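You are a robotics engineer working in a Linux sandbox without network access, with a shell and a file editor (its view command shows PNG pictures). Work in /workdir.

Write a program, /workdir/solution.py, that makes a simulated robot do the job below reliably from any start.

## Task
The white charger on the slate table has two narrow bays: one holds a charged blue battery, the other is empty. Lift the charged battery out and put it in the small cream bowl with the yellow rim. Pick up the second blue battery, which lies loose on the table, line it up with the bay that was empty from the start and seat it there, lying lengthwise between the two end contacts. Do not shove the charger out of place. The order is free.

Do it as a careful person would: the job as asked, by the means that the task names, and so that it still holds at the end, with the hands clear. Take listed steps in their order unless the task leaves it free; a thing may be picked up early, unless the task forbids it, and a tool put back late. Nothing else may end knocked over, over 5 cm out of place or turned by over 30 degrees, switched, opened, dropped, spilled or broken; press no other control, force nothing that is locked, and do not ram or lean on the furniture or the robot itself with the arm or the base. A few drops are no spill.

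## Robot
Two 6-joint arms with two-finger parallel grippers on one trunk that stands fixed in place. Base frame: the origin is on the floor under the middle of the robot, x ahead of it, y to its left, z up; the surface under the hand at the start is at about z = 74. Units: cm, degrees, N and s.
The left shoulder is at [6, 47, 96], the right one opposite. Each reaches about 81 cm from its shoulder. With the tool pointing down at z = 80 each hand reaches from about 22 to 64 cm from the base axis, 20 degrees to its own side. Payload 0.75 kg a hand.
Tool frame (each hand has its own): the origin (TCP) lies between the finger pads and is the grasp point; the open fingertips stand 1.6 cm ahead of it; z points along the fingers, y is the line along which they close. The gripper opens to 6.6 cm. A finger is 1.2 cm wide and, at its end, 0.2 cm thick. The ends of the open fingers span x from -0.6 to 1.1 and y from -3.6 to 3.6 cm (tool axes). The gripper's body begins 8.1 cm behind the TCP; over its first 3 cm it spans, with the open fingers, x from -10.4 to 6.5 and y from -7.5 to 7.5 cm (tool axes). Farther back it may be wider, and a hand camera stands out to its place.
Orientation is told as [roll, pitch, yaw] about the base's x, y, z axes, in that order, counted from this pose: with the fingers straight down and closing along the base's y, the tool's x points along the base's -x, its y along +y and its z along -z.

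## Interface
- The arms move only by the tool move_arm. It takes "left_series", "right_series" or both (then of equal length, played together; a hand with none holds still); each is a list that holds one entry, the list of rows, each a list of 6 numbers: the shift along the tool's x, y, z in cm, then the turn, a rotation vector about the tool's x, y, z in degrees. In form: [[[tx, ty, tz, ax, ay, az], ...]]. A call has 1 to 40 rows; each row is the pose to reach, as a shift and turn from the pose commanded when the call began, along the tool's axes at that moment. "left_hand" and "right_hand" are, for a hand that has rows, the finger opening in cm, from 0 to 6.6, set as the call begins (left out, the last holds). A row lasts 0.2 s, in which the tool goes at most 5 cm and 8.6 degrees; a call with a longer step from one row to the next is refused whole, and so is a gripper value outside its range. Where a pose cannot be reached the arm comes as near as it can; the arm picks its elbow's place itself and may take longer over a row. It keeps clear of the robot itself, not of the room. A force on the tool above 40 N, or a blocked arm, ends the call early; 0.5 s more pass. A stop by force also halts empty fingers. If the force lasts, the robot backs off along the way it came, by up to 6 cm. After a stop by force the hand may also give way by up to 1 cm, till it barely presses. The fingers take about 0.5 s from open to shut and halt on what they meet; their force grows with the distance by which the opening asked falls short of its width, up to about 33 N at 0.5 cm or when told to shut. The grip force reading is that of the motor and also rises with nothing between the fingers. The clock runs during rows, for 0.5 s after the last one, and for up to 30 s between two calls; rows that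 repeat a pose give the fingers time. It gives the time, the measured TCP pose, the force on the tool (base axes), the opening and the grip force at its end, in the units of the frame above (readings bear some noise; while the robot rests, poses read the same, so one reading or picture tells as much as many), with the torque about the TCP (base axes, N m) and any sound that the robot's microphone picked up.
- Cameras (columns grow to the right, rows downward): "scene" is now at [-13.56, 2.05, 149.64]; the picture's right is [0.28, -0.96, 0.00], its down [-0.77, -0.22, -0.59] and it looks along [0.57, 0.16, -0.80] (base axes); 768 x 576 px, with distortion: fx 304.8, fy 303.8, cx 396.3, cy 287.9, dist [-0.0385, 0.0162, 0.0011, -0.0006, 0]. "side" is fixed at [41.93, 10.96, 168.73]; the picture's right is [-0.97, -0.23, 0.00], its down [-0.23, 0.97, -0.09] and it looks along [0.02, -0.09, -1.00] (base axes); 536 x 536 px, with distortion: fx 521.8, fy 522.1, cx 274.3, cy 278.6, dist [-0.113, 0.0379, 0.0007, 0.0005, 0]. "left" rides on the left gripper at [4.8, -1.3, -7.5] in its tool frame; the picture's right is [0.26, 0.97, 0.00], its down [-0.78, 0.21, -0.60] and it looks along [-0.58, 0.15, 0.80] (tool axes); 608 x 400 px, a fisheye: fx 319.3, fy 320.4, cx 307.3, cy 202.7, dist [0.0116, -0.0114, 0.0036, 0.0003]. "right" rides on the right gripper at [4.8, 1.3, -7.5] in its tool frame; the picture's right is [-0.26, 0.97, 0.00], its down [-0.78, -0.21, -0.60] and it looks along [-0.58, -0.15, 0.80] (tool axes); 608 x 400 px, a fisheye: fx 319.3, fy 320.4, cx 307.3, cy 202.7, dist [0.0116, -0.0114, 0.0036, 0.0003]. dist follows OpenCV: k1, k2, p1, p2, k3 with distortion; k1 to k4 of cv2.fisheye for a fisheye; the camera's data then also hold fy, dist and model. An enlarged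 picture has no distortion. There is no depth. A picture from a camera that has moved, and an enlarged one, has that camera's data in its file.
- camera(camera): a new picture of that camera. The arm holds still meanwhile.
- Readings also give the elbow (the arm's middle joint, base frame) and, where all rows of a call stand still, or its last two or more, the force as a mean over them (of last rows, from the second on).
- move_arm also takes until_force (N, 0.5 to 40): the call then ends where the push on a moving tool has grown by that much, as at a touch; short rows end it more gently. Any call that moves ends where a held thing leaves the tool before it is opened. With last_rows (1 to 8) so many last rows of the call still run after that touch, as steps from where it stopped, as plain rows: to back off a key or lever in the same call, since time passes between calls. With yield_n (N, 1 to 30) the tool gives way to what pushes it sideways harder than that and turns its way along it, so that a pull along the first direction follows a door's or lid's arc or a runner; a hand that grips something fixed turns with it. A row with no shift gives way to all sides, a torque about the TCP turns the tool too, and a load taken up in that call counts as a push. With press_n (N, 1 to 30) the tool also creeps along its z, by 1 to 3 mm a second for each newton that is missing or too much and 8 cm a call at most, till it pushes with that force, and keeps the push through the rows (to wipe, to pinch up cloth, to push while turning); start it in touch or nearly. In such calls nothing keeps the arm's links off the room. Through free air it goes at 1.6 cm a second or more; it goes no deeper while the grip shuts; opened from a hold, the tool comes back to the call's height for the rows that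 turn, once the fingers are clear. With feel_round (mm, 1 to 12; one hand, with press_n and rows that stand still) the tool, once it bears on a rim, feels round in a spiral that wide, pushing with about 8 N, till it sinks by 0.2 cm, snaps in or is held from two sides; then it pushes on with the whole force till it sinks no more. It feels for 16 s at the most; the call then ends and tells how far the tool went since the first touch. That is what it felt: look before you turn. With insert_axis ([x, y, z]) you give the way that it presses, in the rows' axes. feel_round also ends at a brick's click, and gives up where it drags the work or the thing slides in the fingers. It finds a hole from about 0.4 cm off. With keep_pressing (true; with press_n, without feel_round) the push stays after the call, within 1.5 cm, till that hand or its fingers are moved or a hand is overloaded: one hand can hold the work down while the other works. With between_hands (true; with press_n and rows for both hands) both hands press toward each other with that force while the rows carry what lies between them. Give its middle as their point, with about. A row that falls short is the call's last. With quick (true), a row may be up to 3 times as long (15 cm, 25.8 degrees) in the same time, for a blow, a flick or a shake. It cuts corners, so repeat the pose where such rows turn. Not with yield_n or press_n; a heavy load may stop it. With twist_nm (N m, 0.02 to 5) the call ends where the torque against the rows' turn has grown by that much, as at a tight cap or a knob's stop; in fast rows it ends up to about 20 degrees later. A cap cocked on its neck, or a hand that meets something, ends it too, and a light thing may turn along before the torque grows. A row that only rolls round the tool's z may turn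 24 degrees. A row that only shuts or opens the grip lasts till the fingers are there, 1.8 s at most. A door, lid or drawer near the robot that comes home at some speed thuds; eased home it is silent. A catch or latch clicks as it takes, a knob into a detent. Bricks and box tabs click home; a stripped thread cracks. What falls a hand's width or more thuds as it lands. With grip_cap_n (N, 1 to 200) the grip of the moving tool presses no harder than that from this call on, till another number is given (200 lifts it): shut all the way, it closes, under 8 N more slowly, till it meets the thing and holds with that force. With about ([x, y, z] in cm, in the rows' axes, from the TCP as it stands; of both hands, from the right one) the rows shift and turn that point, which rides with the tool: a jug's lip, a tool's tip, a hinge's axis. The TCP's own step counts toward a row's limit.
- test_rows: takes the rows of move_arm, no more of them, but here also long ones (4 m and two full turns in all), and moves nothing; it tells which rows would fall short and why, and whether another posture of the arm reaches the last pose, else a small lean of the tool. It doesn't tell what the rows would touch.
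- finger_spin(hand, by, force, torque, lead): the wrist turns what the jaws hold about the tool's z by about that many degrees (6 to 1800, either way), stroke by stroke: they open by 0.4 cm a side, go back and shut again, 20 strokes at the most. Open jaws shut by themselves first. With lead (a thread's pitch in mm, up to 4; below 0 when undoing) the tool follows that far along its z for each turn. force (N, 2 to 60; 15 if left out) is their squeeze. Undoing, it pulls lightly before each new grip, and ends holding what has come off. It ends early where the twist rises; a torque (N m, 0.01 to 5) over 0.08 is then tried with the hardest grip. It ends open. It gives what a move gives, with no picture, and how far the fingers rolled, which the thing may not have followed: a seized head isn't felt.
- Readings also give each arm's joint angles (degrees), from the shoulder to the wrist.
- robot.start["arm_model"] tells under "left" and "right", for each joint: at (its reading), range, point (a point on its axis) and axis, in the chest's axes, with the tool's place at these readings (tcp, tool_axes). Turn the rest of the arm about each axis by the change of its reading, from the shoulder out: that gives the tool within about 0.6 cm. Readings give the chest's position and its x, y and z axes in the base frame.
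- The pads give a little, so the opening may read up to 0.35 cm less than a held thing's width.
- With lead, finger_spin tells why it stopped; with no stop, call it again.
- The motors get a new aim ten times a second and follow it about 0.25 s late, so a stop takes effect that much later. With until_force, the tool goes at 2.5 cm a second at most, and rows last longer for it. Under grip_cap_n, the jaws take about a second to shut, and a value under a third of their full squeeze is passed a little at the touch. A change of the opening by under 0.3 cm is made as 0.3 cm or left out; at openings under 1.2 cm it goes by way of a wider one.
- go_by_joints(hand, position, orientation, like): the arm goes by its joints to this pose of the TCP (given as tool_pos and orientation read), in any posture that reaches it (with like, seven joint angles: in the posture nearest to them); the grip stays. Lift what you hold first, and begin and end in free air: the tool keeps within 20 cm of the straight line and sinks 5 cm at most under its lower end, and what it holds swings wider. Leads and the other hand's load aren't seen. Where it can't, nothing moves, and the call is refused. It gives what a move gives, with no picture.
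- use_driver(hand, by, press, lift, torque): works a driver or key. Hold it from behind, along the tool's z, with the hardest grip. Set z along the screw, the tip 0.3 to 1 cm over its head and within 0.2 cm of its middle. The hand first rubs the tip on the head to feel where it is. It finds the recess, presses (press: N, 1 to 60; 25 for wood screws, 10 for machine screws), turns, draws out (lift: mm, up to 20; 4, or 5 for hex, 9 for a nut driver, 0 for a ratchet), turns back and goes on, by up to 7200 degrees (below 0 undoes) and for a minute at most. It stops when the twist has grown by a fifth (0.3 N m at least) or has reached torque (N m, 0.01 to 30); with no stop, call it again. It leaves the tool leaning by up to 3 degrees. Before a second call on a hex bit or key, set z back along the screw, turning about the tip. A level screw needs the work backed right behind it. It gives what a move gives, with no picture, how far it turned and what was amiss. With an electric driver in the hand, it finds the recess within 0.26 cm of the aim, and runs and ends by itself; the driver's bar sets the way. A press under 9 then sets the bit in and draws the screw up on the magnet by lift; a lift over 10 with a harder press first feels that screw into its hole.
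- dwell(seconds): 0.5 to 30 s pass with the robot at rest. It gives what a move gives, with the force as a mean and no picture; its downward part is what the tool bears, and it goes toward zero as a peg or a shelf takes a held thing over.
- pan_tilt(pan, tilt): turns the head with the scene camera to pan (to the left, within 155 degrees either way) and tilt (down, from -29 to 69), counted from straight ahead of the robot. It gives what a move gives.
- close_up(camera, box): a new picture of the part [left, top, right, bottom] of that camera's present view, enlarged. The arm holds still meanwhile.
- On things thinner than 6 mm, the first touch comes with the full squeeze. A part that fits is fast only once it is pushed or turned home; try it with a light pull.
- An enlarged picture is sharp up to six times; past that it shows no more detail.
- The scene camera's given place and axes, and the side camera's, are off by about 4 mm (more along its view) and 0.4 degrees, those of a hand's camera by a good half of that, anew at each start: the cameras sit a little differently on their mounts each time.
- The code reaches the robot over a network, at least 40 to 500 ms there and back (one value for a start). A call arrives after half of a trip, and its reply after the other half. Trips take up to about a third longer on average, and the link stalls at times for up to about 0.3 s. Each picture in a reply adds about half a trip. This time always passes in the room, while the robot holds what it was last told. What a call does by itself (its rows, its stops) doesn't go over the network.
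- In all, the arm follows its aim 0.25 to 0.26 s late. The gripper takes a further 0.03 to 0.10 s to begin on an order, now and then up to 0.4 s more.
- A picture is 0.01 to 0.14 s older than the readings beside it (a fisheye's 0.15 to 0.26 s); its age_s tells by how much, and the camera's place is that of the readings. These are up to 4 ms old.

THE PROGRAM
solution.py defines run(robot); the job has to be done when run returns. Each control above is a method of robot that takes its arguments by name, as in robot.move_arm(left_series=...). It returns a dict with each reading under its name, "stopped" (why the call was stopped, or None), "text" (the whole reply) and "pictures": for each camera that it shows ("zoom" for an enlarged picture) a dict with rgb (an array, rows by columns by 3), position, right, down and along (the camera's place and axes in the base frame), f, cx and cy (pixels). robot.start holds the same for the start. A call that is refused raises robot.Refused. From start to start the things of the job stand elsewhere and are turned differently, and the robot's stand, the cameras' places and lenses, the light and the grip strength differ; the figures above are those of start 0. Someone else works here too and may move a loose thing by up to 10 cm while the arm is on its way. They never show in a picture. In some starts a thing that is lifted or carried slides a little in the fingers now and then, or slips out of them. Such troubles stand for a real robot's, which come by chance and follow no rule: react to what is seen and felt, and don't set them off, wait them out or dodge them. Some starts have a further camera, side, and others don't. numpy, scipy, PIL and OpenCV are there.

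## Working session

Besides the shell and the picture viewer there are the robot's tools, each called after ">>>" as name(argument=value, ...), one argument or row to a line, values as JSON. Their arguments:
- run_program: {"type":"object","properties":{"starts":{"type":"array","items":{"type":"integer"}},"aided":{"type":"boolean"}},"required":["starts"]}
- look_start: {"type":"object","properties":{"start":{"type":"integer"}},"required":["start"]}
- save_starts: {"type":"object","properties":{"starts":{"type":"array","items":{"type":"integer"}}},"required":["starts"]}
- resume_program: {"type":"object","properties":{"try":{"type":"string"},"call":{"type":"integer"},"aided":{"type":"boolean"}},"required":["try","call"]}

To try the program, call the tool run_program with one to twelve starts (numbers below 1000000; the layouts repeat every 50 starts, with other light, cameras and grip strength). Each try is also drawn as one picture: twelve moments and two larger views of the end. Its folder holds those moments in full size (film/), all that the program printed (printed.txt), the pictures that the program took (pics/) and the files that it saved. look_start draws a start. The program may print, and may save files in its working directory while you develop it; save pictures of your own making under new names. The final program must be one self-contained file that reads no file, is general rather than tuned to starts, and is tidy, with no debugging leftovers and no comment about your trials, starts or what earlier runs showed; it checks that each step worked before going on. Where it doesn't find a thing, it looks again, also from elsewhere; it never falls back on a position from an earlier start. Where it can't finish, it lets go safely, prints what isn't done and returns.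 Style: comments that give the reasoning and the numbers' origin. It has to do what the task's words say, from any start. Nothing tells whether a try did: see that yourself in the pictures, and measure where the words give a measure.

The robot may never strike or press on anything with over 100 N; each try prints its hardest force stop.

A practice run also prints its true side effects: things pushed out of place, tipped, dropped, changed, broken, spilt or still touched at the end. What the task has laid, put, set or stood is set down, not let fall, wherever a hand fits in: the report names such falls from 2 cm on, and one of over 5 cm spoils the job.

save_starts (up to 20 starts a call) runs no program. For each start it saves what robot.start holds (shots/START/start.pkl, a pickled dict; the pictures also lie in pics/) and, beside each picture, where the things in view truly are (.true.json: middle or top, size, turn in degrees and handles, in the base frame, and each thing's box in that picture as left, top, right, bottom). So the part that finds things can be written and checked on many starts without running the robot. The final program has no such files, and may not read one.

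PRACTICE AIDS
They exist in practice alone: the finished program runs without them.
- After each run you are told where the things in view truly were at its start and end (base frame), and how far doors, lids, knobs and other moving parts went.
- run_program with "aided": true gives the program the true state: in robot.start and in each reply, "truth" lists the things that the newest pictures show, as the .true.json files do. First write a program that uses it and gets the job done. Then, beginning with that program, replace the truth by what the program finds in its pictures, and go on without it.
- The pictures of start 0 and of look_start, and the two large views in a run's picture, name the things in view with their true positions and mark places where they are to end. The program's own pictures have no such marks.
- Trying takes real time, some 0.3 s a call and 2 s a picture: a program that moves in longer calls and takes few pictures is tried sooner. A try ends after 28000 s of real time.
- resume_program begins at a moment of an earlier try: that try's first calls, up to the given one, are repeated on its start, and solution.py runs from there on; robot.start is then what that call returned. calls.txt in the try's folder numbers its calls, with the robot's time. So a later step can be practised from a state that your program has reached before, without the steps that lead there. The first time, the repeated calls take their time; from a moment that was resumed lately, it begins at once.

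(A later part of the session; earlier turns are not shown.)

```bash
cd /workdir && cat src/c_arm.py
```

```text
# ---- The arms -----------------------------------------------------------------------
JOINTS = [0, 1, 3, 4, 5, 6]     # waist, shoulder, elbow, forearm, wrist, roll
SHOULDER, WRIST = np.array([[0, 1, 0, 0, 0, 0], [0, 0, 0, 1, 1, 1]])
TIP = frame(place=TIP_IN_TOOL)


def leaning(yaw, pitch):
    """Hand axes with the fingers pointing down, but leaning toward the yaw's direction."""
    return turn(EZ * yaw) @ turn(EY * -pitch) @ DOWN


class Arm:
    """One arm with its camera. Two errors lie between a command and the fingers: friction
    makes each joint lag its aim, and each joint truly stands a little off its reading."""

    def __init__(self, robot, name, readings, both_arms):
        self.robot, self.name, self.readings, self.both_arms = robot, name, readings, both_arms
        self.side = 1 if name == "left" else -1
        model = readings["arm_model"][name]
        chest = frame(np.array(readings["chest axes"]).T, readings["chest position"])
        self.home = np.array(model["at"])[JOINTS]
        self.points = apply(chest, model["point"])[JOINTS]
        self.axes = unit(np.array(model["axis"])[JOINTS]) @ chest[:3, :3].T
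        tool_axes = Rotation.from_matrix(np.array(model["tool_axes"]).T).as_matrix()
        self.home_hand = chest @ frame(tool_axes, model["tcp"]) @ TIP
        self.low, self.high = np.array(model["range"])[JOINTS].T + [[2], [-2]]
        self.low[[2, 4]] = 30, 10   # elbow and wrist stay clear of their singular, straight poses
        self.offsets = np.zeros(6)          # true minus read angles
        self.shift = np.zeros(3)            # takes up the head camera's error
        self.calibrated = False
        self.aim, self.aim_known = self.joints + self.usual_lags(self.joints).mean(0), False
        self.shut = False
        self.held = None                    # pose of a held cell in the hand frame
        self.lens = readings["pictures"][name]
        self.camera = inv(self.hand) @ View(self.lens).pose

    def reading(self, key):
        return np.array(self.readings[f"{self.name}_{key}"])

    @property
    def joints(self):
        return self.reading("joint angles")[JOINTS]

    # -- kinematics
    def forward(self, angles):
        """The hand's pose, and how it changes per degree of each joint."""
        pose, points, axes = np.eye(4), [], []
        for point, axis, angle in zip(self.points, self.axes, angles - self.home):
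            points.append(apply(pose, point))
            axes.append(pose[:3, :3] @ axis)
            rotation = turn(axis * angle)
            pose = pose @ frame(rotation, point - rotation @ point)
        pose = pose @ self.home_hand
        return pose, np.hstack([np.radians(np.cross(axes, pose[:3, 3] - points)), axes]).T

    @property
    def slopes(self):
        return self.forward(self.joints + self.offsets)[1]

    def hand_at(self, joints):
        return shifted(self.forward(joints + self.offsets)[0], self.shift)

    def rounding(self):
        """Angles read to 0.1 degrees only, the tool's place to 0.1 mm: this is the rest."""
        return self.reading("tool_pos") - (self.forward(self.joints)[0] @ inv(TIP))[:3, 3]

    @property
    def hand(self):
        return shifted(self.hand_at(self.joints), self.rounding())

    def joints_for(self, hand, near=None):
        """The joint readings for a hand pose (Newton's method), or None if out of reach."""
        hand = shifted(hand, -self.shift)
        wrist = apply(hand @ inv(self.home_hand), self.points[4])
        if np.linalg.norm(wrist - self.points[1]) > 60:         # 60.6 with a straight elbow
            return None
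        angles = (self.home if near is None else near) + self.offsets
        for _ in range(30):
            pose, slopes = self.forward(angles)
            step = np.linalg.lstsq(slopes, change_between(pose, hand), rcond=None)[0]
            angles = wrap(angles + step * min(1, 30 / (abs(step).max() + 1e-9)))
            angles[[2, 4]] = np.maximum(angles[[2, 4]], (20, 5))
            if abs(step).max() < 0.03:
                joints = angles - self.offsets
                return joints if ((joints > self.low) & (joints < self.high)).all() else None
        return None

    def strain(self, hand):
        """0 for an easy posture, 1 or more where just enough room for corrections is left.
        The elbow counts most: near full stretch, moves and force readings get erratic."""
        joints = self.joints_for(hand)
        if joints is None:
            return np.inf
        room = np.minimum(joints - self.low, self.high - joints) - [5, 2, 8, 5, 6, 12]
        if room.min() < 0:
            return np.inf
        return np.maximum(1 - room / [20, 8, 27, 90, 25, 40], 0) ** 2 @ [1, 1, 5, 1, 1, 1]

    def correct(self, seen, true):
        """A thing that seemed to be at one pose is at another, and so is the hand. The
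        blame is shared by how far off each part usually is: the wrist's joints most."""
        goal = true @ inv(seen) @ self.hand
        doubt = np.array([0.6, 0.5, 0.5, 2.5, 2.5, 2.5, 0.6, 0.6, 0.3])
        for _ in range(3):
            slopes = np.hstack([self.slopes, np.eye(6, 3)])
            step = doubt * (np.linalg.pinv(slopes * doubt) @ change_between(self.hand, goal))
            self.offsets, self.shift = self.offsets + step[:6], self.shift + step[6:]

    # -- moving
    def usual_lags(self, joints):
        """Aim minus angle for falling and for rising angles, measured in small steps.
        Shoulder and elbow also sag, and the shoulder's friction grows with its load."""
        reach = np.linalg.norm((self.forward(joints)[0][:3, 3] - self.points[1])[:2])
        return np.array([[-0.15, -0.2 - 0.049 * reach, -0.75, -0.2, -0.25, -0.22],
                         [0.15, 0.25 - 0.011 * reach, 0.05, 0.2, 0.2, 0.22]])

    def send(self, aims, **options):
        """Command joint aims as rows, split up to keep under 5 cm and 8.6 degrees a row."""
        def tool(aim):
            return self.forward(aim)[0] @ inv(TIP)

        steps = [self.aim]
        for aim in aims:
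            change = change_between(tool(steps[-1]), tool(aim))
            extra = int(max(np.linalg.norm(change[:3]) / 4.4, np.linalg.norm(change[3:]) / 7.6))
            steps += list(np.linspace(steps[-1], aim, extra + 2)[1:])
        for first in range(1, len(steps), 40):
            origin, part = inv(tool(self.aim)), steps[first:first + 40]
            rows = [change_between(np.eye(4), origin @ tool(aim)).tolist() for aim in part]
            reply = self.robot.move_arm(**{f"{self.name}_series": [rows]}, **options)
            self.readings.update(reply)
            self.aim = part[-1]
            if reply["stopped"] or abs(self.aim - self.joints).max() > 8:
                for arm in self.both_arms:      # a stop sets both aims to the readings
                    arm.aim, arm.aim_known = arm.joints, False
                raise Trouble(f"the {self.name} arm was stopped: {reply['stopped']}")

    def drive(self, goals):
        """Go through joint readings, one a row, with each aim ahead by the joint's lag.
        A joint that is stuck beyond its usual lag keeps half the excess, to come free."""
        joints = self.joints
        lags, aims = self.aim - joints, []
        for goal in goals:
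            moves = abs(goal - joints) > 0.04
            falling, rising = self.usual_lags(goal)
            needed = np.where(goal > joints, np.maximum(rising, (rising + lags) / 2),
                              np.minimum(falling, (falling + lags) / 2))
            lags, joints = np.where(moves, needed, lags), np.where(moves, goal, joints)
            aims.append(joints + lags)
        self.send(aims + 2 * aims[-1:])     # two more rows to come to rest

    def follow(self, hands):
        goals, rounding = [self.joints], self.rounding()
        for hand in hands:
            goals.append(self.joints_for(shifted(hand, -rounding), goals[-1]))
            if goals[-1] is None:
                raise Trouble(f"the {self.name} arm cannot reach along its way")
        self.drive(goals[1:])

    def move(self, goal, pace=0.6):
        """A straight move of at most pace cm a row."""
        start = self.hand
        change = change_between(start, goal)
        length = max(np.linalg.norm(change[:3]), np.linalg.norm(change[3:]) / 4)
        self.follow([nudged(start, change * share) for share in eased(length / pace)])

    def inch(self, goal, joints=SHOULDER + WRIST):
        """A short move, or only some joints' part in it. Waist and elbow, whose friction
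        would blur it, stand still, at the price of a slight tilt."""
        used, served, step = [1, 3, 4, 5], [0, 1, 2, 5], np.zeros(6)
        step[used] = np.linalg.solve(self.slopes[np.ix_(served, used)],
                                     change_between(self.hand, goal)[served])
        step *= joints
        self.drive([self.joints + step * share for share in eased(abs(step).max() / 0.6)])

    def above(self, goal, height):
        """The pose from which the shoulder alone brings the hand down to the goal. That is
        the surest way down, as the wrist's joints stick and slip by 0.7 mm or so."""
        return nudged(goal, self.slopes[:, 1] / self.slopes[2, 1] * height)

    def is_above(self, goal, along, across):
        """Whether that way would end within so much of the goal, along and across the cell."""
        miss = change_between(self.above(goal, self.hand[2, 3] - goal[2, 3]), self.hand)
        x, y, _ = miss[:3] @ turn(EZ * heading(goal[:3, 0]))
        return abs(x) < along and abs(y) < across and abs(miss[5]) < 1.5

    def line_up(self, goal, along, across):
        for _ in range(6):
            if self.is_above(goal, along, across):
                break
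            self.inch(goal, WRIST)

    def settle_aim(self):
        """Rows are relative to the last aim, which is unknown at first and after a stop.
        One absolute move, on the spot and in free air, makes it known."""
        if not self.aim_known:
            tool = self.forward(self.aim)[0] @ inv(TIP)
            angles = Rotation.from_matrix(tool[:3, :3] @ DOWN).as_euler("xyz", degrees=True)
            self.readings.update(self.robot.go_by_joints(
                hand=self.name, position=tool[:3, 3].tolist(), orientation=angles.tolist(),
                like=self.reading("joint angles").tolist()))
            self.aim_known = True

    def set_fingers(self, opening):
        self.shut = opening == 0
        self.send([self.aim], **{f"{self.name}_hand": opening})

    def holds(self):
        """Whether the fingers have shut on a cell; the pads give by up to 0.35."""
        return self.shut and 2 * CELL_R - 0.55 < self.reading("opening") < 2 * CELL_R + 0.25

    def note_hold(self, cell):
        self.held = rolled(inv(self.hand) @ cell, 0, up=-EZ)

    # -- seeing
    def solids(self):
        """The fingers. Their pads give, so on a cell they stand wider than they read."""
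        return finger_solids(self.hand, max(self.reading("opening"), 2 * CELL_R + 0.02))

    def look(self, zoom_on=None):
        """A new view from the hand, enlarged on the given points if there are any."""
        pose = self.hand @ self.camera
        if zoom_on is None:
            picture = self.robot.camera(camera=self.name)["pictures"][self.name]
        else:
            box = View(self.lens, pose).box_round(zoom_on, square=True)
            picture = self.robot.close_up(camera=self.name, box=box)["pictures"]["zoom"]
        return View(picture, pose, self.solids())

    def calibrate_camera(self):
        """The camera sits some 2 mm off its given place. Its view of the fingers tells how."""
        view = self.look()
        view.solids = []
        hand, hits, _ = fit([view], finger_outline, self.hand, [0.2, 0.2, 0.25, 0.3, 0.3, 0.3], 0.8)
        if hits >= 50:
            self.camera = inv(hand) @ view.pose
        return hits >= 50
```

```bash
cd /workdir && cat src/d_job.py
```

```text
# ---- Grips and postures ---------------------------------------------------------------
# Points on the underside of the gripper's body, on its camera and halfway up the fingers.
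BODY = np.vstack([corners(np.linspace(-10.7, 6.2, 8), np.linspace(-7.5, 7.5, 7), [-9.7]),
                  corners((3.5, 6.0), (-2.8, 0, 2.8), [-8.4]),
                  corners((-2.0, 1.4), (-3.4, 3.4), [-4.5])])


def finger_ends(hand, opening):
    reach = opening / 2 + TIP_THICK
    return apply(hand, corners((-TIP_HALF, TIP_HALF), (-reach, reach), [0]))


def cell_bottom(cell):
    return apply(cell, corners(np.linspace(-CELL_HALF, CELL_HALF, 3), [0], [0])) - EZ * CELL_R


def grip_for(yaw, pitch):
    """A cell's pose in a hand that leans along it. The lower corner of the fingers' ends
    comes 0.45 past the axis: well round the cell, yet short of the table."""
    lean = np.sin(np.radians(pitch))
    place = turn(EZ * yaw) @ [0.6 * lean, 0, TIP_HALF * abs(lean) - 0.45]
    return inv(frame(leaning(yaw, pitch), place))


def backed(hand, distance):
    return hand @ frame(place=EZ * -distance)


def kept_above(hand, z, opening):
    """The hand, raised as far as it takes to keep its fingers above a height."""
    return shifted(hand, EZ * max(0, z - finger_ends(hand, opening)[:, 2].min()))


def with_rolls(cell, rolls, easy_roll, cost=0):
    """Ways to hold a round cell at one pose, as (cost, cell pose)."""
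    return [(cost + (roll / easy_roll) ** 2, rolled(cell, roll)) for roll in rolls]


# ---- The job --------------------------------------------------------------------------
class Job:
    def __init__(self, robot):
        self.robot = robot
        self.arms, readings = [], dict(robot.start)
        self.arms += [Arm(robot, name, readings, self.arms) for name in ("left", "right")]
        self.charger = self.bowl = None
        self.bay = None         # the loose cell's goal, in the charger frame
        self.cells = {"loose": None, "charged": None}       # where they were last seen
        self.missing = set(self.cells)
        self.false_alarms = []
        self.failed_grips = []
        self.round = 0

    def other(self, arm):
        return self.arms[arm is self.arms[0]]

    # -- what stands where
    def on_charger(self, points, margin=0.0):
        local = apply(inv(self.charger), points)
        return (abs(local[..., :2]) < np.add(CHARGER_HALF, margin)).all(-1)

    def ground(self, points):
        """The height of whatever is under the points, with some room at the sides."""
        heights = np.full(len(points), CORD_H if self.charger is None or self.bowl is None else 0.0)
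        if self.bowl is not None:
            r = np.linalg.norm(points[:, :2] - self.bowl[:2, 3], axis=1)
            wall = BOWL_FLOOR + (BOWL_H - BOWL_FLOOR) * np.minimum(r / (BOWL_R - 1), 1) ** 2
            heights = np.maximum(heights, wall * (r < BOWL_R + 1.5))
        if self.charger is not None:
            heights = np.maximum(heights, (CHARGER_H + 2 * CELL_R) * self.on_charger(points, 1))
        return np.where(points[:, 0] < DECK_X + 1.5, DECK_Z, TABLE_Z + heights)

    def clearance(self, points):
        return (points[:, 2] - self.ground(points)).min()

    def behind_charger(self, points):
        """Where the cord may be."""
        x, y, _ = apply(inv(self.charger), points).T
        return (x > CHARGER_HALF[0]) & (x < 25) & (abs(y) < 8)

    def bay_of(self, cell):
        """The pose of the bay, in the charger frame, in which the cell is seated, or None."""
        local = inv(self.charger) @ cell
        bay = level([BAY_X, np.copysign(BAY_Y, local[1, 3]), CELL_R], 0)
        # The ends have 0.3 of play sideways. Resting on a contact lifts one by 1.2.
        straight = (abs(local[1:3, 0]) * 2 * CELL_HALF < 0.6).all()
        inside = (abs(local[:3, 3] - bay[:3, 3]) < [0.4, 0.35, 0.28]).all()
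        return bay if straight and inside else None

    def done(self, name):
        if name in self.missing:
            return False
        if name == "charged":
            return apart(self.cells[name], self.bowl) < BOWL_R - 1.5
        bay = self.bay_of(self.cells[name])
        return bay is not None and apart(bay, self.bay) < 1

    # -- getting about
    def travel(self, arm, goal):
        """Rise, cross over and come down. A cell is carried low, in case it slips."""
        margin, pace = (4.0, 3.0) if arm.held is None else (1.8, 1.8)
        start, first, last = arm.hand, arm.joints, arm.joints_for(goal)
        if last is None:
            raise Trouble(f"the {arm.name} arm cannot reach its goal")
        way = goal[:3, 3] - start[:3, 3]
        rows = max(np.linalg.norm(way) / pace, abs(last - first).max() / (2.4 * pace))
        if rows < 0.5:
            return arm.move(goal)
        path, lifts = [], []
        for share in [0, *eased(rows)]:
            # Turning as the joints would keeps the roll joint within its range.
            hand = frame(arm.hand_at(first + (last - first) * share)[:3, :3],
                         start[:3, 3] + way * share)
            points = np.vstack([apply(hand, BODY), finger_ends(hand, arm.reading("opening"))]
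                               + ([] if arm.held is None else [cell_bottom(hand @ arm.held)]))
            room = self.clearance(points)
            if self.charger is not None:
                over_cord = points[self.behind_charger(points), 2] - TABLE_Z - CORD_H + margin
                room = min([room, *over_cord])
            path.append(hand)
            lifts.append(max(0, margin - room))
        lifts = maximum_filter1d(lifts, 5)      # the arm cuts corners by a row or two
        lifts = np.minimum(np.maximum.accumulate(lifts), np.maximum.accumulate(lifts[::-1])[::-1])
        hands, height = [], 0
        for hand, lift in zip(path, lifts):
            steps = int(abs(lift - height) / pace) + 1
            hands += [shifted(hand, EZ * z) for z in np.linspace(height, lift, steps + 1)[1:]]
            height = lift
        arm.follow(hands + [shifted(goal, EZ * height * (1 - share))
                            for share in eased(height / 1.0) if height])

    def park(self, arm):
        """High and to the side, out of the way of the other arm and of the head camera."""
        spot = frame(DOWN, [36, 36 * arm.side, 104])
        if abs(change_between(arm.hand, spot)).max() > 6:
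            self.travel(arm, spot)
        arm.settle_aim()

    def cheapest(self, arm, held, goals):
        """Of the (cost, cell pose) goals, the best one for this arm and grip."""
        best = np.inf, None
        for cost, cell in sorted(goals, key=lambda goal: goal[0]):
            if cost >= best[0]:
                break
            hand = cell @ inv(held)
            room = self.clearance(apply(hand, BODY))
            if room > 0.7:
                cost += max(0, 1 - room / 3) + arm.strain(hand)
                if self.on_charger(cell[:3, 3]) and hand[:3, 0] @ self.charger[:3, 0] > 0:
                    cost += 4       # the camera would miss the display, its best landmark
                if cost < best[0]:
                    cost += 0.5 * arm.strain(shifted(hand, EZ * 5))
                best = min(best, (cost, cell), key=lambda goal: goal[0])
        return best

    def goal_for(self, arm, goals):
        goal = self.cheapest(arm, arm.held, goals)[1]
        if goal is None:
            raise Trouble("the cell cannot be put down the way it is held")
        return goal

    # -- looking
    def overviews(self):
        """Views of the table: from the fixed cameras, then from the hands, high up."""
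        for camera in ("scene", "side"):
            if camera in self.robot.start["pictures"]:
                for arm in self.arms:
                    self.park(arm)
                whole = View(self.robot.camera(camera=camera)["pictures"][camera])
                box = whole.box_round(corners(*WORK_AREA, (TABLE_Z, TABLE_Z + BOWL_H)), False)
                yield View(self.robot.close_up(camera=camera, box=box)["pictures"]["zoom"])
        for arm in self.arms:
            for x, y, yaw in ((22, 26, 0), (24, 6, 0), (40, 14, -40), (48, 28, -20), (40, 22, -130)):
                self.travel(arm, frame(leaning(yaw * arm.side, 0), [x + 6, y * arm.side, 94]))
                yield arm.look()
            self.park(arm)

    def solids(self):
        return self.arms[0].solids() + self.arms[1].solids() + bay_solids(self.charger)

    def take_bearings(self, arm, view, search=False):
        """Fit the charger in a hand's view. That tells where the hand truly is or, if
        this is known already and the difference is large, where the charger has gone."""
        seen = None
        if arm.calibrated:
            view.solids = self.solids() + [cell_solid(a.hand @ a.held) for a in self.arms
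                                           if a.held is not None]
            seen = fit_charger(view, [self.charger], [0.5, 0.5, 0.5, 2, 2, 2], 0.7)
        if seen is None and search:
            view.solids = arm.solids()
            seen = find_charger(view, around(self.charger[:3, 3], 20))
        if seen is not None and not arm.calibrated:
            if (abs(change_between(seen, self.charger)) > [5, 5, 5, 12, 12, 12]).any():
                seen = None     # twice what the joints' errors can explain
        if seen is not None:
            if arm.calibrated and apart(seen, self.charger) > 1.2:
                self.charger_is_at(seen[:3, 3], heading(seen[:3, 0]))
            arm.correct(seen, self.charger)
            arm.calibrated = True
        view.pose, view.solids = arm.hand @ arm.camera, self.solids()
        return seen is not None

    def charger_is_at(self, place, yaw):
        charger = level([*place[:2], TABLE_Z + CHARGER_H], yaw)
        for name, cell in self.cells.items():
            if cell is not None and self.on_charger(cell[:3, 3]):
                self.cells[name] = charger @ inv(self.charger) @ cell
        self.charger = charger

    def look(self, arm):
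        view = arm.look()
        if self.on_charger(arm.hand[:3, 3], 1):
            self.take_bearings(arm, view)
        view.solids = self.solids()
        return view

    def inspect(self, arm):
        """An enlarged view of the charger from the arm's side, with bearings taken."""
        middle, posts = apply(self.charger, [BAY_X / 2, 0, 0]), []
        slant = (0, 0, 15, -15)[self.round % 4]     # what keeps failing may work from elsewhere
        for across, off_square in itertools.product((90, -90), range(-45, 46, 15)):
            # From 30 cm and 42 degrees up, the sight passes under the other gripper's body.
            yaw = heading(self.charger[:3, 0]) + across + off_square
            rotation = leaning(yaw, 33)
            eye = middle + turn(EZ * yaw) @ [-22.3, 0, 20.1]
            post = frame(rotation, eye - rotation @ arm.camera[:3, 3])
            posts.append((arm.strain(post) + ((off_square - slant) / 15) ** 2, post))
        cost, post = min(posts, key=lambda option: option[0])
        if cost == np.inf:
            raise Trouble(f"the {arm.name} camera cannot get a view of the charger")
        if abs(change_between(arm.hand, post)).max() > 6:
            self.travel(arm, post)
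        # Uncalibrated, the camera may be 6 degrees off, which is 3 cm at this distance.
        for spare in (1 if arm.calibrated else 4, 10):
            half_x, half_y = np.add(CHARGER_HALF, spare)
            box = corners((-half_x, half_x), (-half_y, half_y), (0, 3))
            view = arm.look(apply(self.charger, box))
            if self.take_bearings(arm, view, search=True):
                return view
        raise Trouble("the charger is not where it was")

    def cells_on_charger(self, arm):
        """White on white is hard to see, but a cell fits between the contacts one way only.
        The height is taken as that of a seated cell; one that lies higher seems askew."""
        view, cells = self.inspect(arm), []
        for cell in find_cells(view, around(self.charger[:3, 3], 8), self.charger[2, 3] + CELL_R):
            if self.on_charger(cell[:3, 3]):
                cell = min(cell, flipped(cell),
                           key=lambda c: abs((inv(self.charger) @ c)[0, 3] - BAY_X))
                cells.append(refind_cell(view, cell, seated=True))
        return [cell for cell in cells if cell is not None]

    def survey(self):
        """Find everything afresh, with more and more views until it is found."""
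        for_charger, for_bowl, for_cells = itertools.tee(self.overviews(), 3)
        for view in for_charger:
            seen = find_charger(view, WORK_AREA)
            if seen is not None:    # a picture tells direction better than distance
                top = along_sight(view, seen[:3, 3], TABLE_Z + CHARGER_H)
                self.charger_is_at(top, heading(seen[:3, 0]))
                break
        else:
            raise Trouble("the charger is nowhere to be seen")
        for view in for_bowl:
            bowl = find_bowl(view, WORK_AREA)
            if bowl is not None:
                self.bowl = bowl
                break
        else:
            raise Trouble("the bowl is nowhere to be seen")
        cells = self.cells_on_charger(min(self.arms, key=lambda arm: -arm.side * self.bowl[1, 3]))
        while len(cells) < 2 and (view := next(for_cells, None)):
            doubted = self.false_alarms if view.lens.get("model") != "fisheye" else []
            for cell in find_cells(view, WORK_AREA, TABLE_Z + CELL_R):
                if apart(cell, self.bowl) < BOWL_R:
                    cell[:3, 3] = along_sight(view, cell[:3, 3], cell[2, 3] + BOWL_FLOOR)
                raised = along_sight(view, cell[:3, 3], cell[2, 3] + CHARGER_H)
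                if not self.on_charger(raised) and all(apart(cell, c) > 2 for c in cells + doubted):
                    cells.append(cell)
        self.tell_apart(cells[:2])

    def tell_apart(self, cells):
        """The cells look alike. At first the charged one is the one in a bay; later each
        is the one nearer to where it was last seen or held."""
        if self.bay is None:
            bays = [self.bay_of(cell) for cell in cells]
            if len(cells) < 2 or bays[0] is None or bays[1] is not None:
                raise Trouble("there is not one cell in a bay and one on the table")
            self.bay = level(bays[0][:3, 3] * [1, -1, 1],
                             180 * (cells[0][:3, 0] @ self.charger[:3, 0] < 0))
            names = "charged", "loose"
        else:
            names = min(itertools.permutations(self.cells, len(cells)), key=lambda names: sum(
                apart(self.cells[name], cell) for name, cell in zip(names, cells)))
        self.cells.update(zip(names, cells))
        self.missing = set(self.cells) - set(names)

    def cell_near(self, arm, expected, radius=0):
        """The exact pose of the cell that is expected here, or at most radius away."""
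        view, guesses = self.look(arm), [expected]
        if radius:
            found = find_cells(view, around(expected[:3, 3], radius + 4), expected[2, 3])
            guesses = [cell for cell in found if not self.on_charger(cell[:3, 3])] + guesses
        for guess in guesses:
            cell = refind_cell(view, guess, self.bay_of(expected) is not None, radius > 0)
            if cell is not None and apart(cell, expected) < radius + 2:
                return cell
        raise Trouble("the cell is not where it was expected")

    def check_hold(self, arm):
        """Measure how the cell sits in the fingers, where it may have slid or swung."""
        if not arm.holds():
            raise Trouble("the cell is not in the fingers")
        view = self.look(arm)
        changes = corners(np.arange(-1.5, 1.6, 0.25), [0], (-0.4, 0, 0.4),
                          [0], range(-30, 31, 6), [0])
        cell = fit_cell(view, arm.hand @ arm.held, changes, [0.5, 0.1, 0.4, 0.01, 8, 2])
        if cell is not None:
            arm.note_hold(cell)
        return view

    def watch(self, arm):
        """The held cell's pose in the charger frame. Its own hand looks along it, the
        other hand across it, and both take their bearings from the charger."""
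        across, along = self.inspect(self.other(arm)), self.check_hold(arm)
        across.solids = self.solids()
        cell, hits, in_sight = fit([along, across], cell_outline, arm.hand @ arm.held,
                                   [0.3, 0.2, 0.3, 0.01, 4, 2], 0.25)
        if hits < 0.45 * in_sight:
            raise Trouble("the held cell cannot be made out")
        arm.note_hold(cell)
        return inv(self.charger) @ cell

    # -- where a cell may go, as lists of (cost, cell pose)
    def bay_goals(self):
        """The same way round as the charged cell lay, if that is not much harder."""
        return [goal for yaw, cost in ((0, 0), (180, 2)) for goal in with_rolls(
            self.charger @ self.bay @ level([0, 0, 0], yaw), range(-20, 21, 5), 12, cost)]

    def bowl_goals(self):
        place = self.bowl[:3, 3] + EZ * (BOWL_FLOOR + CELL_R)
        return [goal for yaw in range(0, 360, 20)
                for goal in with_rolls(level(place, yaw), (-15, 0, 15), 20)]

    def table_goals(self):
        """Free spots that both arms reach, well in from the table's near edge."""
        spots = []
        for spot in corners(range(30, 43, 2), range(-14, 15, 2), [TABLE_Z + CELL_R]):
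            ring = spot + 5 * unit(corners((-1, 0, 1), (-1, 0, 1), [0]))
            if self.ground(ring).max() == TABLE_Z:
                reach = max(np.linalg.norm(spot - arm.points[1]) for arm in self.arms)
                spots.append((reach, spot))
        goals = []
        for _, spot in sorted(spots, key=lambda option: option[0])[:8]:
            for yaw in range(-60, 120, 30):
                cell = level(spot, yaw)
                cost = sum(min(self.cheapest(arm, grip_for(0, pitch), with_rolls(cell, (-8, 0, 8), 10))[0]
                               for pitch in (-15, 0, 15)) for arm in self.arms)
                goals += with_rolls(cell, (-10, 0, 10), 15, cost)
                goals += with_rolls(level(spot, yaw + 180), (-10, 0, 10), 15, cost)
        return goals

    def plan(self, cell, goals):
        """The best arm, grip and roll to take the cell to one of the goals, or None."""
        if self.on_charger(cell[:3, 3]):    # rolled, the lower finger meets its rail too soon
            picks = with_rolls(cell, range(-6, 7, 2), 2.5)
        else:
            picks = with_rolls(cell, range(-15, 16, 5), 10)
        best = np.inf, None
        for pitch, yaw, arm in itertools.product((*range(5, 46, 5), 0, -10, -20, -30),
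                                                 (0, 180), self.arms):
            grip = grip_for(yaw, pitch)
            cost, pick = self.cheapest(arm, grip, picks)
            cost += ((pitch - 10) / 30) ** 2
            cost += 0.5 * sum(arm is a and np.allclose(grip, g) for a, g in self.failed_grips)
            if cost < best[0]:
                cost += self.cheapest(arm, grip, goals)[0]
            if cost < best[0]:
                best = cost, (arm, grip, rotvec_of(rolled(cell, 0)[:3, :3].T @ pick[:3, :3])[0])
        return best[1]

    # -- handling
    def pick(self, name, arm, grip, roll):
        """Close in on the cell, looking anew at each step. False if it has been moved."""
        expected = self.cells[name]
        in_bay = self.on_charger(expected[:3, 3])
        opening = 1.9 if in_bay else 3.0    # at 1.9 each finger is over the middle of its rail

        def hand_at(cell):
            floor = self.charger[2, 3] + RAIL_H if in_bay else cell[2, 3] - CELL_R + 0.2
            return kept_above(rolled(cell, roll) @ inv(grip), floor, opening)

        arm.set_fingers(opening)
        self.travel(arm, backed(hand_at(expected), 6))
        try:
            cell = self.cell_near(arm, expected, 0 if in_bay else 11)
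        except Trouble:
            self.false_alarms.append(expected)
            raise
        self.cells[name] = cell
        if apart(cell, expected) > 2.5 or cell[:3, 0] @ expected[:3, 0] < np.cos(np.radians(10)):
            return False
        for height in (2.8, 1.7):           # the fingers pass the cell's top at about 1.1
            arm.move(arm.above(hand_at(cell), height))
            cell = self.cell_near(arm, cell)
        arm.line_up(hand_at(cell), 0.3, 0.07)
        # The rails leave only 0.2 of the cell's lower half, so rest on them with a newton or so.
        for _ in range(4):
            arm.inch(shifted(hand_at(cell), EZ * (-0.2 if in_bay else -0.05)), SHOULDER)
            cell = self.cell_near(arm, cell)
            if not arm.is_above(hand_at(cell), 0.6, 0.2 if in_bay else 0.4):
                arm.inch(arm.above(hand_at(cell), 0.7))
                arm.line_up(hand_at(cell), 0.3, 0.07)
            elif arm.hand[2, 3] - hand_at(cell)[2, 3] < 0.07:
                break
        arm.set_fingers(0)
        if not arm.holds():
            raise Trouble("the fingers did not shut on the cell")
        arm.note_hold(cell)
        arm.held[1, 3] = 0      # the fingers centre it
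        arm.inch(shifted(arm.hand, EZ * 2.2))
        self.check_hold(arm)
        return True

    def release(self, arm):
        """Open just wide enough to come free, and rise."""
        cell, arm.held = arm.hand @ arm.held, None
        arm.set_fingers(2.2)
        arm.inch(shifted(arm.hand, EZ * 4))
        return cell

    def seat(self, name, arm):
        """Line the cell up above the contacts, lower it between them and let go."""
        goal = inv(self.charger) @ self.goal_for(arm, self.bay_goals())

        def hand_for(height):
            return shifted(self.charger @ goal, EZ * height) @ inv(arm.held)

        self.travel(arm, hand_for(CONTACT_H + 2.2))
        for _ in range(12):
            cell = self.watch(arm)
            ends = cell_bottom(cell)[:, 2]
            if ends.max() < CONTACT_H - 0.15:
                break           # both ends are down between the contacts
            entry = hand_for(CONTACT_H - 0.3)
            fit_to_go = np.ptp(ends) < 0.3 and ends.min() < CONTACT_H + 1.4
            if fit_to_go and arm.is_above(entry, 0.08 if ends.max() > CONTACT_H else 0.25, 0.2):
                # Fingers that open on the rails would drag the charger along.
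                clear = kept_above(hand_for(0.1), self.charger[2, 3] + RAIL_H + 0.3, 2.2)
                height = min(clear[2, 3] - entry[2, 3], -0.1)
                arm.inch(arm.above(entry, height), SHOULDER)
                continue
            if not fit_to_go or ends.min() < CONTACT_H + 0.3:
                arm.move(arm.above(entry, 1.3), pace=0.3)
            arm.line_up(entry, 0.05, 0.12)
        else:
            raise Trouble("the cell does not go into the bay")
        self.cells[name] = self.release(arm)
        cells = self.cells_on_charger(self.other(arm))
        if not cells:
            raise Trouble("the cell is no longer on the charger")
        self.cells[name] = min(cells, key=lambda cell: apart(cell, self.cells[name]))

    def put_in_bowl(self, name, arm):
        goal = self.goal_for(arm, self.bowl_goals())
        self.travel(arm, shifted(goal, EZ * (BOWL_H + 1.5)) @ inv(arm.held))
        view = self.check_hold(arm)
        view.solids.append(cell_solid(arm.hand @ arm.held))
        bowl = find_bowl(view, around(self.bowl[:3, 3], 12))
        if bowl is None:
            raise Trouble("the bowl is not where it was")
        self.bowl = bowl
        self.travel(arm, shifted(self.goal_for(arm, self.bowl_goals()), EZ * 0.1) @ inv(arm.held))
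        self.cells[name] = self.release(arm)
        self.cells[name] = self.cell_near(arm, self.cells[name], 4)

    def lay_down(self, name, arm, goals):
        """Set the cell on the table. The soft arm allows aiming 0.2 too low, to be sure."""
        goal = self.goal_for(arm, goals)
        self.travel(arm, shifted(goal, EZ * 1.8) @ inv(arm.held))
        self.check_hold(arm)
        arm.move(shifted(goal, EZ * -0.2) @ inv(arm.held), pace=0.4)
        self.cells[name] = self.release(arm)
        self.cells[name] = self.cell_near(arm, self.cells[name], 4)

    def carry(self, name):
        """Take a cell to its goal or, if no one grip will do, to a handier spot."""
        goals = self.bay_goals() if name == "loose" else self.bowl_goals()
        plan, spots = self.plan(self.cells[name], goals), None
        if plan is None:
            spots = self.table_goals()
            plan = self.plan(self.cells[name], spots)
        if plan is None:
            raise Trouble(f"the {name} cell is out of reach")
        arm = plan[0]
        if name == "loose" and spots is None:
            self.inspect(self.other(arm))
        else:
            self.park(self.other(arm))
        if not arm.calibrated:
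            self.inspect(arm)
        try:
            if not self.pick(name, *plan):
                return
            if spots is not None:
                self.lay_down(name, arm, spots)
            elif name == "loose":
                self.seat(name, arm)
            else:
                self.put_in_bowl(name, arm)
        except (Trouble, self.robot.Refused):
            self.failed_grips.append(plan[:2])
            self.let_go(name, arm)
            raise

    def let_go(self, name, arm):
        """After trouble: never drop a cell that is still held, but lay it on the table."""
        if arm.held is not None:
            self.cells[name] = arm.hand @ arm.held
            if arm.holds():
                with contextlib.suppress(Trouble, self.robot.Refused):
                    arm.move(shifted(arm.hand, EZ * 2))
                    arm.settle_aim()
                    self.lay_down(name, arm, self.table_goals())
        arm.held = None
        if arm.shut:
            arm.set_fingers(2.6)

    def prepare(self):
        self.robot.pan_tilt(pan=0, tilt=52)
        for arm in self.arms:
            if arm.reading("opening") < WIDE_OPEN - 0.1:
                arm.set_fingers(WIDE_OPEN)
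            if not arm.calibrate_camera():
                self.park(arm)
                arm.calibrate_camera()

    def work(self):
        """One round: look at everything, then do what is left. True if nothing was."""
        self.survey()
        left = [name for name in self.cells if not self.done(name) and name not in self.missing]
        for name in left:
            for _ in range(4):
                self.carry(name)
                if self.done(name):
                    break
        return not left


def run(robot):
    job = Job(robot)
    job.prepare()
    for job.round in range(12):
        try:
            if job.work():
                break
        except (Trouble, robot.Refused) as trouble:
            print(f"Looking again: {trouble}.")
    for arm in job.arms:
        with contextlib.suppress(Trouble, robot.Refused):
            job.park(arm)
    for name, goal in (("loose", "seated in the empty bay"), ("charged", "in the bowl")):
        print(f"{'Done' if job.done(name) else 'NOT DONE'}: the {name} cell {goal}.")
```

View /tmp/a.png

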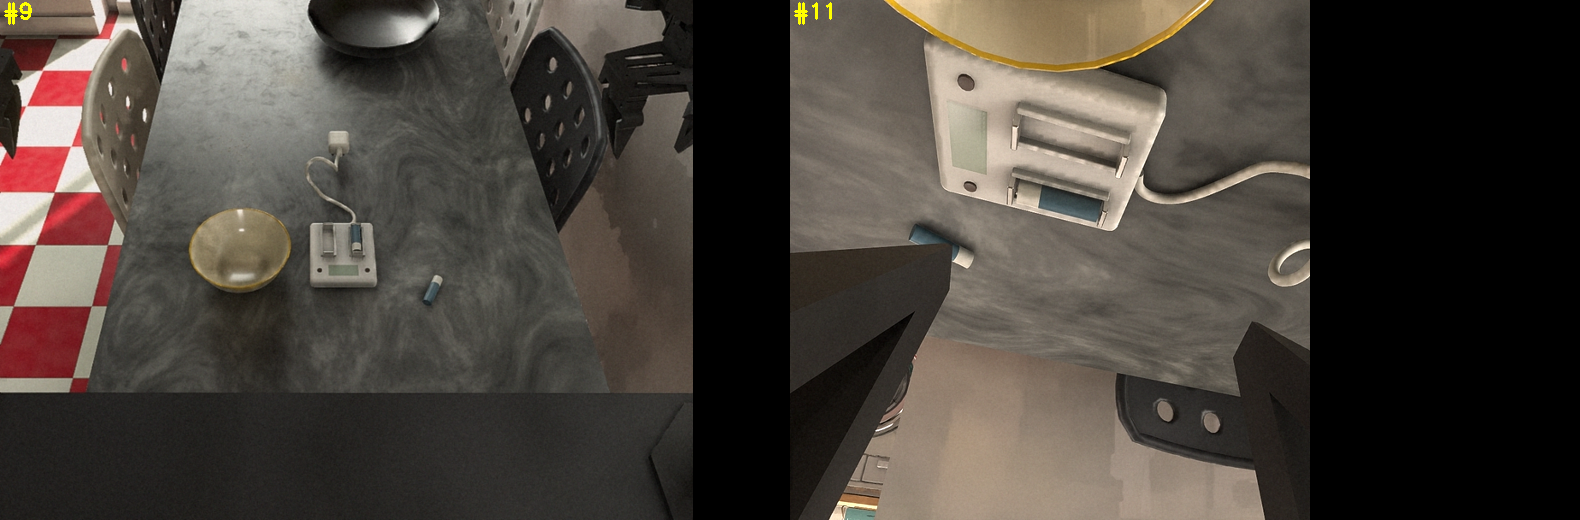

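```bash
cd /workdir && cat dev/trace.py dev/rep.py dev/show.py dev/sumr.py dev/ed.py; ls runs | tail -30
```

```text
# ---- development wrapper: logs only ----
import pickle, time
_run = run
def run(robot):
    np.set_printoptions(precision=2,suppress=True,linewidth=200,floatmode='fixed',sign=' ')
    f=open('dev.txt','w'); state={'n':0,'truth':None,'t':0}; moves=[]; views=[]; thumbs=[]
    def P(*a): print(f"{state['t']:6.1f}",*a,file=f,flush=True)
    def ps(p): return 'None' if p is None else f"{p[:3,3]} h{heading(p[:3,0]):.1f} t{np.degrees(np.arcsin(p[2,0])):.1f}"
    class R:
        start=robot.start; Refused=robot.Refused
        def __getattr__(s,k):
            def call(**kw):
                o=getattr(robot,k)(**kw); state['n']+=1; state['t']=o.get('time_s',state['t'])
                if o.get('stopped'): P('STOPPED',o['stopped'])
                for c,p in (o.get('pictures') or {}).items(): p['n']=state['n']
                if o.get('truth') and o.get('pictures'):
                    P('      truth',[(t['centre'],t['yaw'],t['tilt']) for t in o['truth'] if t['name'].startswith('rech')],[(t['name'][-4:],t['centre'][:2]) for t in o['truth'] if t['name'].endswith(('bowl','charger'))])
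                return o
            return call
    g=globals(); _fit=fit
    def fit2(vs,outline,guess,spread,reach):
        pose,hits,n=_fit(vs,outline,guess,spread,reach); v=vs[-1]
        P(f"    fit#{v.lens.get('n')} {outline.__name__[:-8]}{'2'*(len(vs)>1)} {hits}/{n}",ps(pose),'moved',change_between(guess,pose))
        e=apply(inv(pose),v.eye); pts=apply(pose,outline(e,e)[0]); px=v.pixels(pts); seen=v.sees(pts)
        lo=px.min(0); hi=px.max(0); c=(lo+hi)/2; h=max((hi-lo).max()*0.62,20); k=150/h
        im=cv2.warpAffine(np.ascontiguousarray(v.lens['rgb'][:,:,::-1]),np.array([[k,0,150-k*c[0]],[0,k,150-k*c[1]]]),(300,300),flags=cv2.INTER_CUBIC)
        for q,s in zip(px,seen): cv2.circle(im,tuple(int(x) for x in ((q-c)*k+150)*16),14,(0,255,0) if s else (0,0,255),-1,cv2.LINE_AA,4)
        cv2.putText(im,f"#{v.lens.get('n')} {hits}/{n}",(3,14),0,0.5,(0,255,255),1); thumbs.append(im)
        return pose,hits,n
    g['fit']=fit2
    _vi=View.__init__
    def vi(s,picture,pose=None,solids=()):
        _vi(s,picture,pose,solids)
        if 'n' in picture: views.append((picture['n'],s))
    View.__init__=vi
    _fb=find_bowl
    def fb(v,a):
        b=_fb(v,a); P(f"    bowl#{v.lens.get('n')}",ps(b)); return b
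    g['find_bowl']=fb
    _fc=find_cells
    def fc(v,a,z):
        c=_fc(v,a,z); P(f"    cells#{v.lens.get('n')}",[ps(x)+f" L{cell_likeness(v,[x])[0]:.2f}" for x in c]); return c
    g['find_cells']=fc
    def wrapm(cls,name,show):
        old=getattr(cls,name)
        def new(s,*a,**k):
            t0=time.process_time()
            if cls is Job and name in('survey','carry','seat','put_in_bowl','lay_down','pick','let_go'): P(name.upper(),*[x if isinstance(x,str) else x.name for x in a if isinstance(x,(str,Arm))])
            try: r=old(s,*a,**k)
            except Exception as e:
                if name in('carry','survey'): P('TROUBLE',repr(e))
                raise
            if show: P(' ',name,show(s,r,*a,**k),f'({time.process_time()-t0:.1f}s)' if time.process_time()-t0>1 else '')
            return r
        setattr(cls,name,new)
    wrapm(Arm,'move',lambda s,r,goal,**k:f"{s.name} err {change_between(goal,s.hand)}")
    wrapm(Arm,'inch',lambda s,r,goal,j=SHOULDER+WRIST:f"{s.name} {'S'*j[1]+'W'*j[3]} err {change_between(s.above(goal,s.hand[2,3]-goal[2,3]) if j.sum()<4 else goal,s.hand)} dz {s.hand[2,3]-goal[2,3]:.2f} F {s.reading('ft_force')}")
    wrapm(Job,'travel',lambda s,r,arm,goal:f"{arm.name} to {goal[:3,3]} err {change_between(goal,arm.hand)} q {arm.joints.round().astype(int)}")
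    wrapm(Arm,'correct',lambda s,r,a,b:f"{s.name} by {change_between(a,b)} off {s.offsets} shift {s.shift}")
    wrapm(Arm,'set_fingers',lambda s,r,o:f"{s.name} {o} -> {s.reading('opening')} F {s.reading('finger_force')}")
    wrapm(Job,'check_hold',lambda s,r,arm:f"held {arm.held[:3,3]} axis {arm.held[:3,0]} open {arm.reading('opening')}")
    wrapm(Job,'watch',lambda s,r,arm:f"in bay frame {ps(inv(level(s.bay[:3,3],0))@r)} held {arm.held[:3,3]} {arm.held[:3,0]}")
    wrapm(Job,'plan',lambda s,r,cell,goals:'None' if r is None else f"{r[0].name} grip axis {r[1][:3,0]} pitch {np.degrees(np.arcsin(abs(r[1][2,0]))):.0f} roll {r[2]:.0f}")
    wrapm(Job,'survey',lambda s,r:f"charger {ps(s.charger)} bowl {ps(s.bowl)} "+' '.join(f'{k} {ps(v)}' for k,v in s.cells.items())+f' missing {s.missing}')
    for n in('carry','seat','put_in_bowl','lay_down','pick','let_go'): wrapm(Job,n,None)
    _drive=Arm.drive
    def drive(s,goals):
        q0,a0,t0=s.joints,s.aim,state['t']; _drive(s,goals); moves.append((s.name,q0,a0,np.array(goals),s.aim,s.joints,t0,state['t']))
    Arm.drive=drive
    try: _run(R())
    finally:
        pickle.dump(dict(moves=moves,views=[(n,v.pose,v.solids) for n,v in views]),open('dev.pkl','wb'))
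        while len(thumbs)%6: thumbs.append(np.zeros((300,300,3),np.uint8))
        for k in range(0,len(thumbs),24):
            t=thumbs[k:k+24]; cv2.imwrite(f'fits{k//24}.png',np.vstack([np.hstack(t[i:i+6]) for i in range(0,len(t),6)]))
import sys,pickle,glob,re,time; sys.path.insert(0,'dev')
exec('\n'.join(open(f).read() for f in sorted(glob.glob('src/[a-z]_*.py'))))
import u
np.set_printoptions(precision=2,suppress=True,linewidth=200,floatmode='fixed',sign=' ')
def views(run):
    d=pickle.load(open(run+'/dev.pkl','rb')); files=[f for f in sorted(glob.glob(run+'/pics/*.png')) if '/000_' not in f]
    out={}
    for (n,pose,solids),f in zip(d['views'],files):
        v=View(u.load(f),pose); v.solids=solids; v.file=f; out[n]=v
    return out
def ps(p): return 'None' if p is None else f"{p[:3,3]} h{heading(p[:3,0]):.1f} t{np.degrees(np.arcsin(p[2,0])):.1f}"
def thumb(v,pose,outline,size=400,margin=0.7):
    e=apply(inv(pose),v.eye); pts=apply(pose,outline(e,e)[0]); px=v.pixels(pts); seen=v.sees(pts)
    lo=px.min(0); hi=px.max(0); c=(lo+hi)/2; h=max((hi-lo).max()*margin,20); k=size/2/h
    im=cv2.warpAffine(np.ascontiguousarray(v.lens['rgb'][:,:,::-1]),np.array([[k,0,size/2-k*c[0]],[0,k,size/2-k*c[1]]]),(size,size),flags=cv2.INTER_CUBIC)
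    for q,s in zip(px,seen): cv2.circle(im,tuple(int(x) for x in ((q-c)*k+size/2)*16),14,(0,255,0) if s else (0,0,255),-1,cv2.LINE_AA,4)
    return im
exec(open('dev/rep.py').read())
run=sys.argv[1]; V=views(run); ims=[]
for n in map(int,sys.argv[3:]):
    v=V[n]; im=np.ascontiguousarray(v.lens['rgb'][:,:,::-1]); im=cv2.resize(im,(int(im.shape[1]*520/im.shape[0]),520),interpolation=cv2.INTER_CUBIC)
    c=np.zeros((520,790,3),np.uint8); c[:,:im.shape[1]]=im[:,:790]; cv2.putText(c,f'#{n}',(3,18),0,0.7,(0,255,255),2); ims.append(c); print(n,v.file)
while len(ims)%2: ims.append(ims[0]*0)
cv2.imwrite(sys.argv[2],np.vstack([np.hstack(ims[i:i+2]) for i in range(0,len(ims),2)]))
import sys,re,glob,ast,numpy as np
for run in sys.argv[1:]:
    print('==',run); T=open(run+'/dev.txt').read().splitlines(); last={}; phase=''; cells=None
    for l in T:
        if re.search(r'STOPPED|TROUBLE|LET_GO|  plan [lr]',l): print('  ',l[:150].replace('stopped in row','row').replace('; the commanded pose is now the measured one',''))
        elif 'watch in' in l: print('  ',l[:66])
        elif re.search(r' (PICK|SEAT|PUT_IN_BOWL|LAY_DOWN|SURVEY)',l): phase=l[7:].strip()
        elif 'set_fingers' in l: phase+=' f'+l.split()[3]
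        elif 'truth' in l:
            k=l.index('] [') if '] [' in l else None
            if k:
                for n,p in ast.literal_eval(l[k+2:]):
                    if n in last and np.hypot(*np.subtract(p,last[n]))>0.15: print('  ',l[:7],'   MOVED',n,last[n],'->',p,'in',phase)
                    if n not in last or np.hypot(*np.subtract(p,last[n]))>0.15: last[n]=p
        elif 'check_hold' in l and 'v' in __import__('os').environ.get('V',''): print('  ',l[:100])
    print('  ',[x[:30] for x in open(run+'/printed.txt').read().strip().splitlines()[-2:]])
A,B,C,D='src/a_head.py','src/b_vision.py','src/c_arm.py','src/d_job.py'
def sub(path,old,new):
    s=open(path).read(); assert s.count(old)==1,(path,old,s.count(old)); open(path,'w').write(s.replace(old,new))
def between(path,a,b,new):
    s=open(path).read(); i=s.index(a); j=s.index(b,i); open(path,'w').write(s[:i]+new+s[j:])
011_start7
012_start0
012_start1
012_start2
012_start3
012_start4
012_start5
012_start6
012_start8
013_start0
014_start0
014_start13
014_start14
014_start17
014_start18
014_start2
014_start4
014_start8
015_start10
015_start11
015_start12
015_start15
015_start16
015_start19
015_start20
015_start21
015_start22
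015_start23
015_start24
015_start9
```

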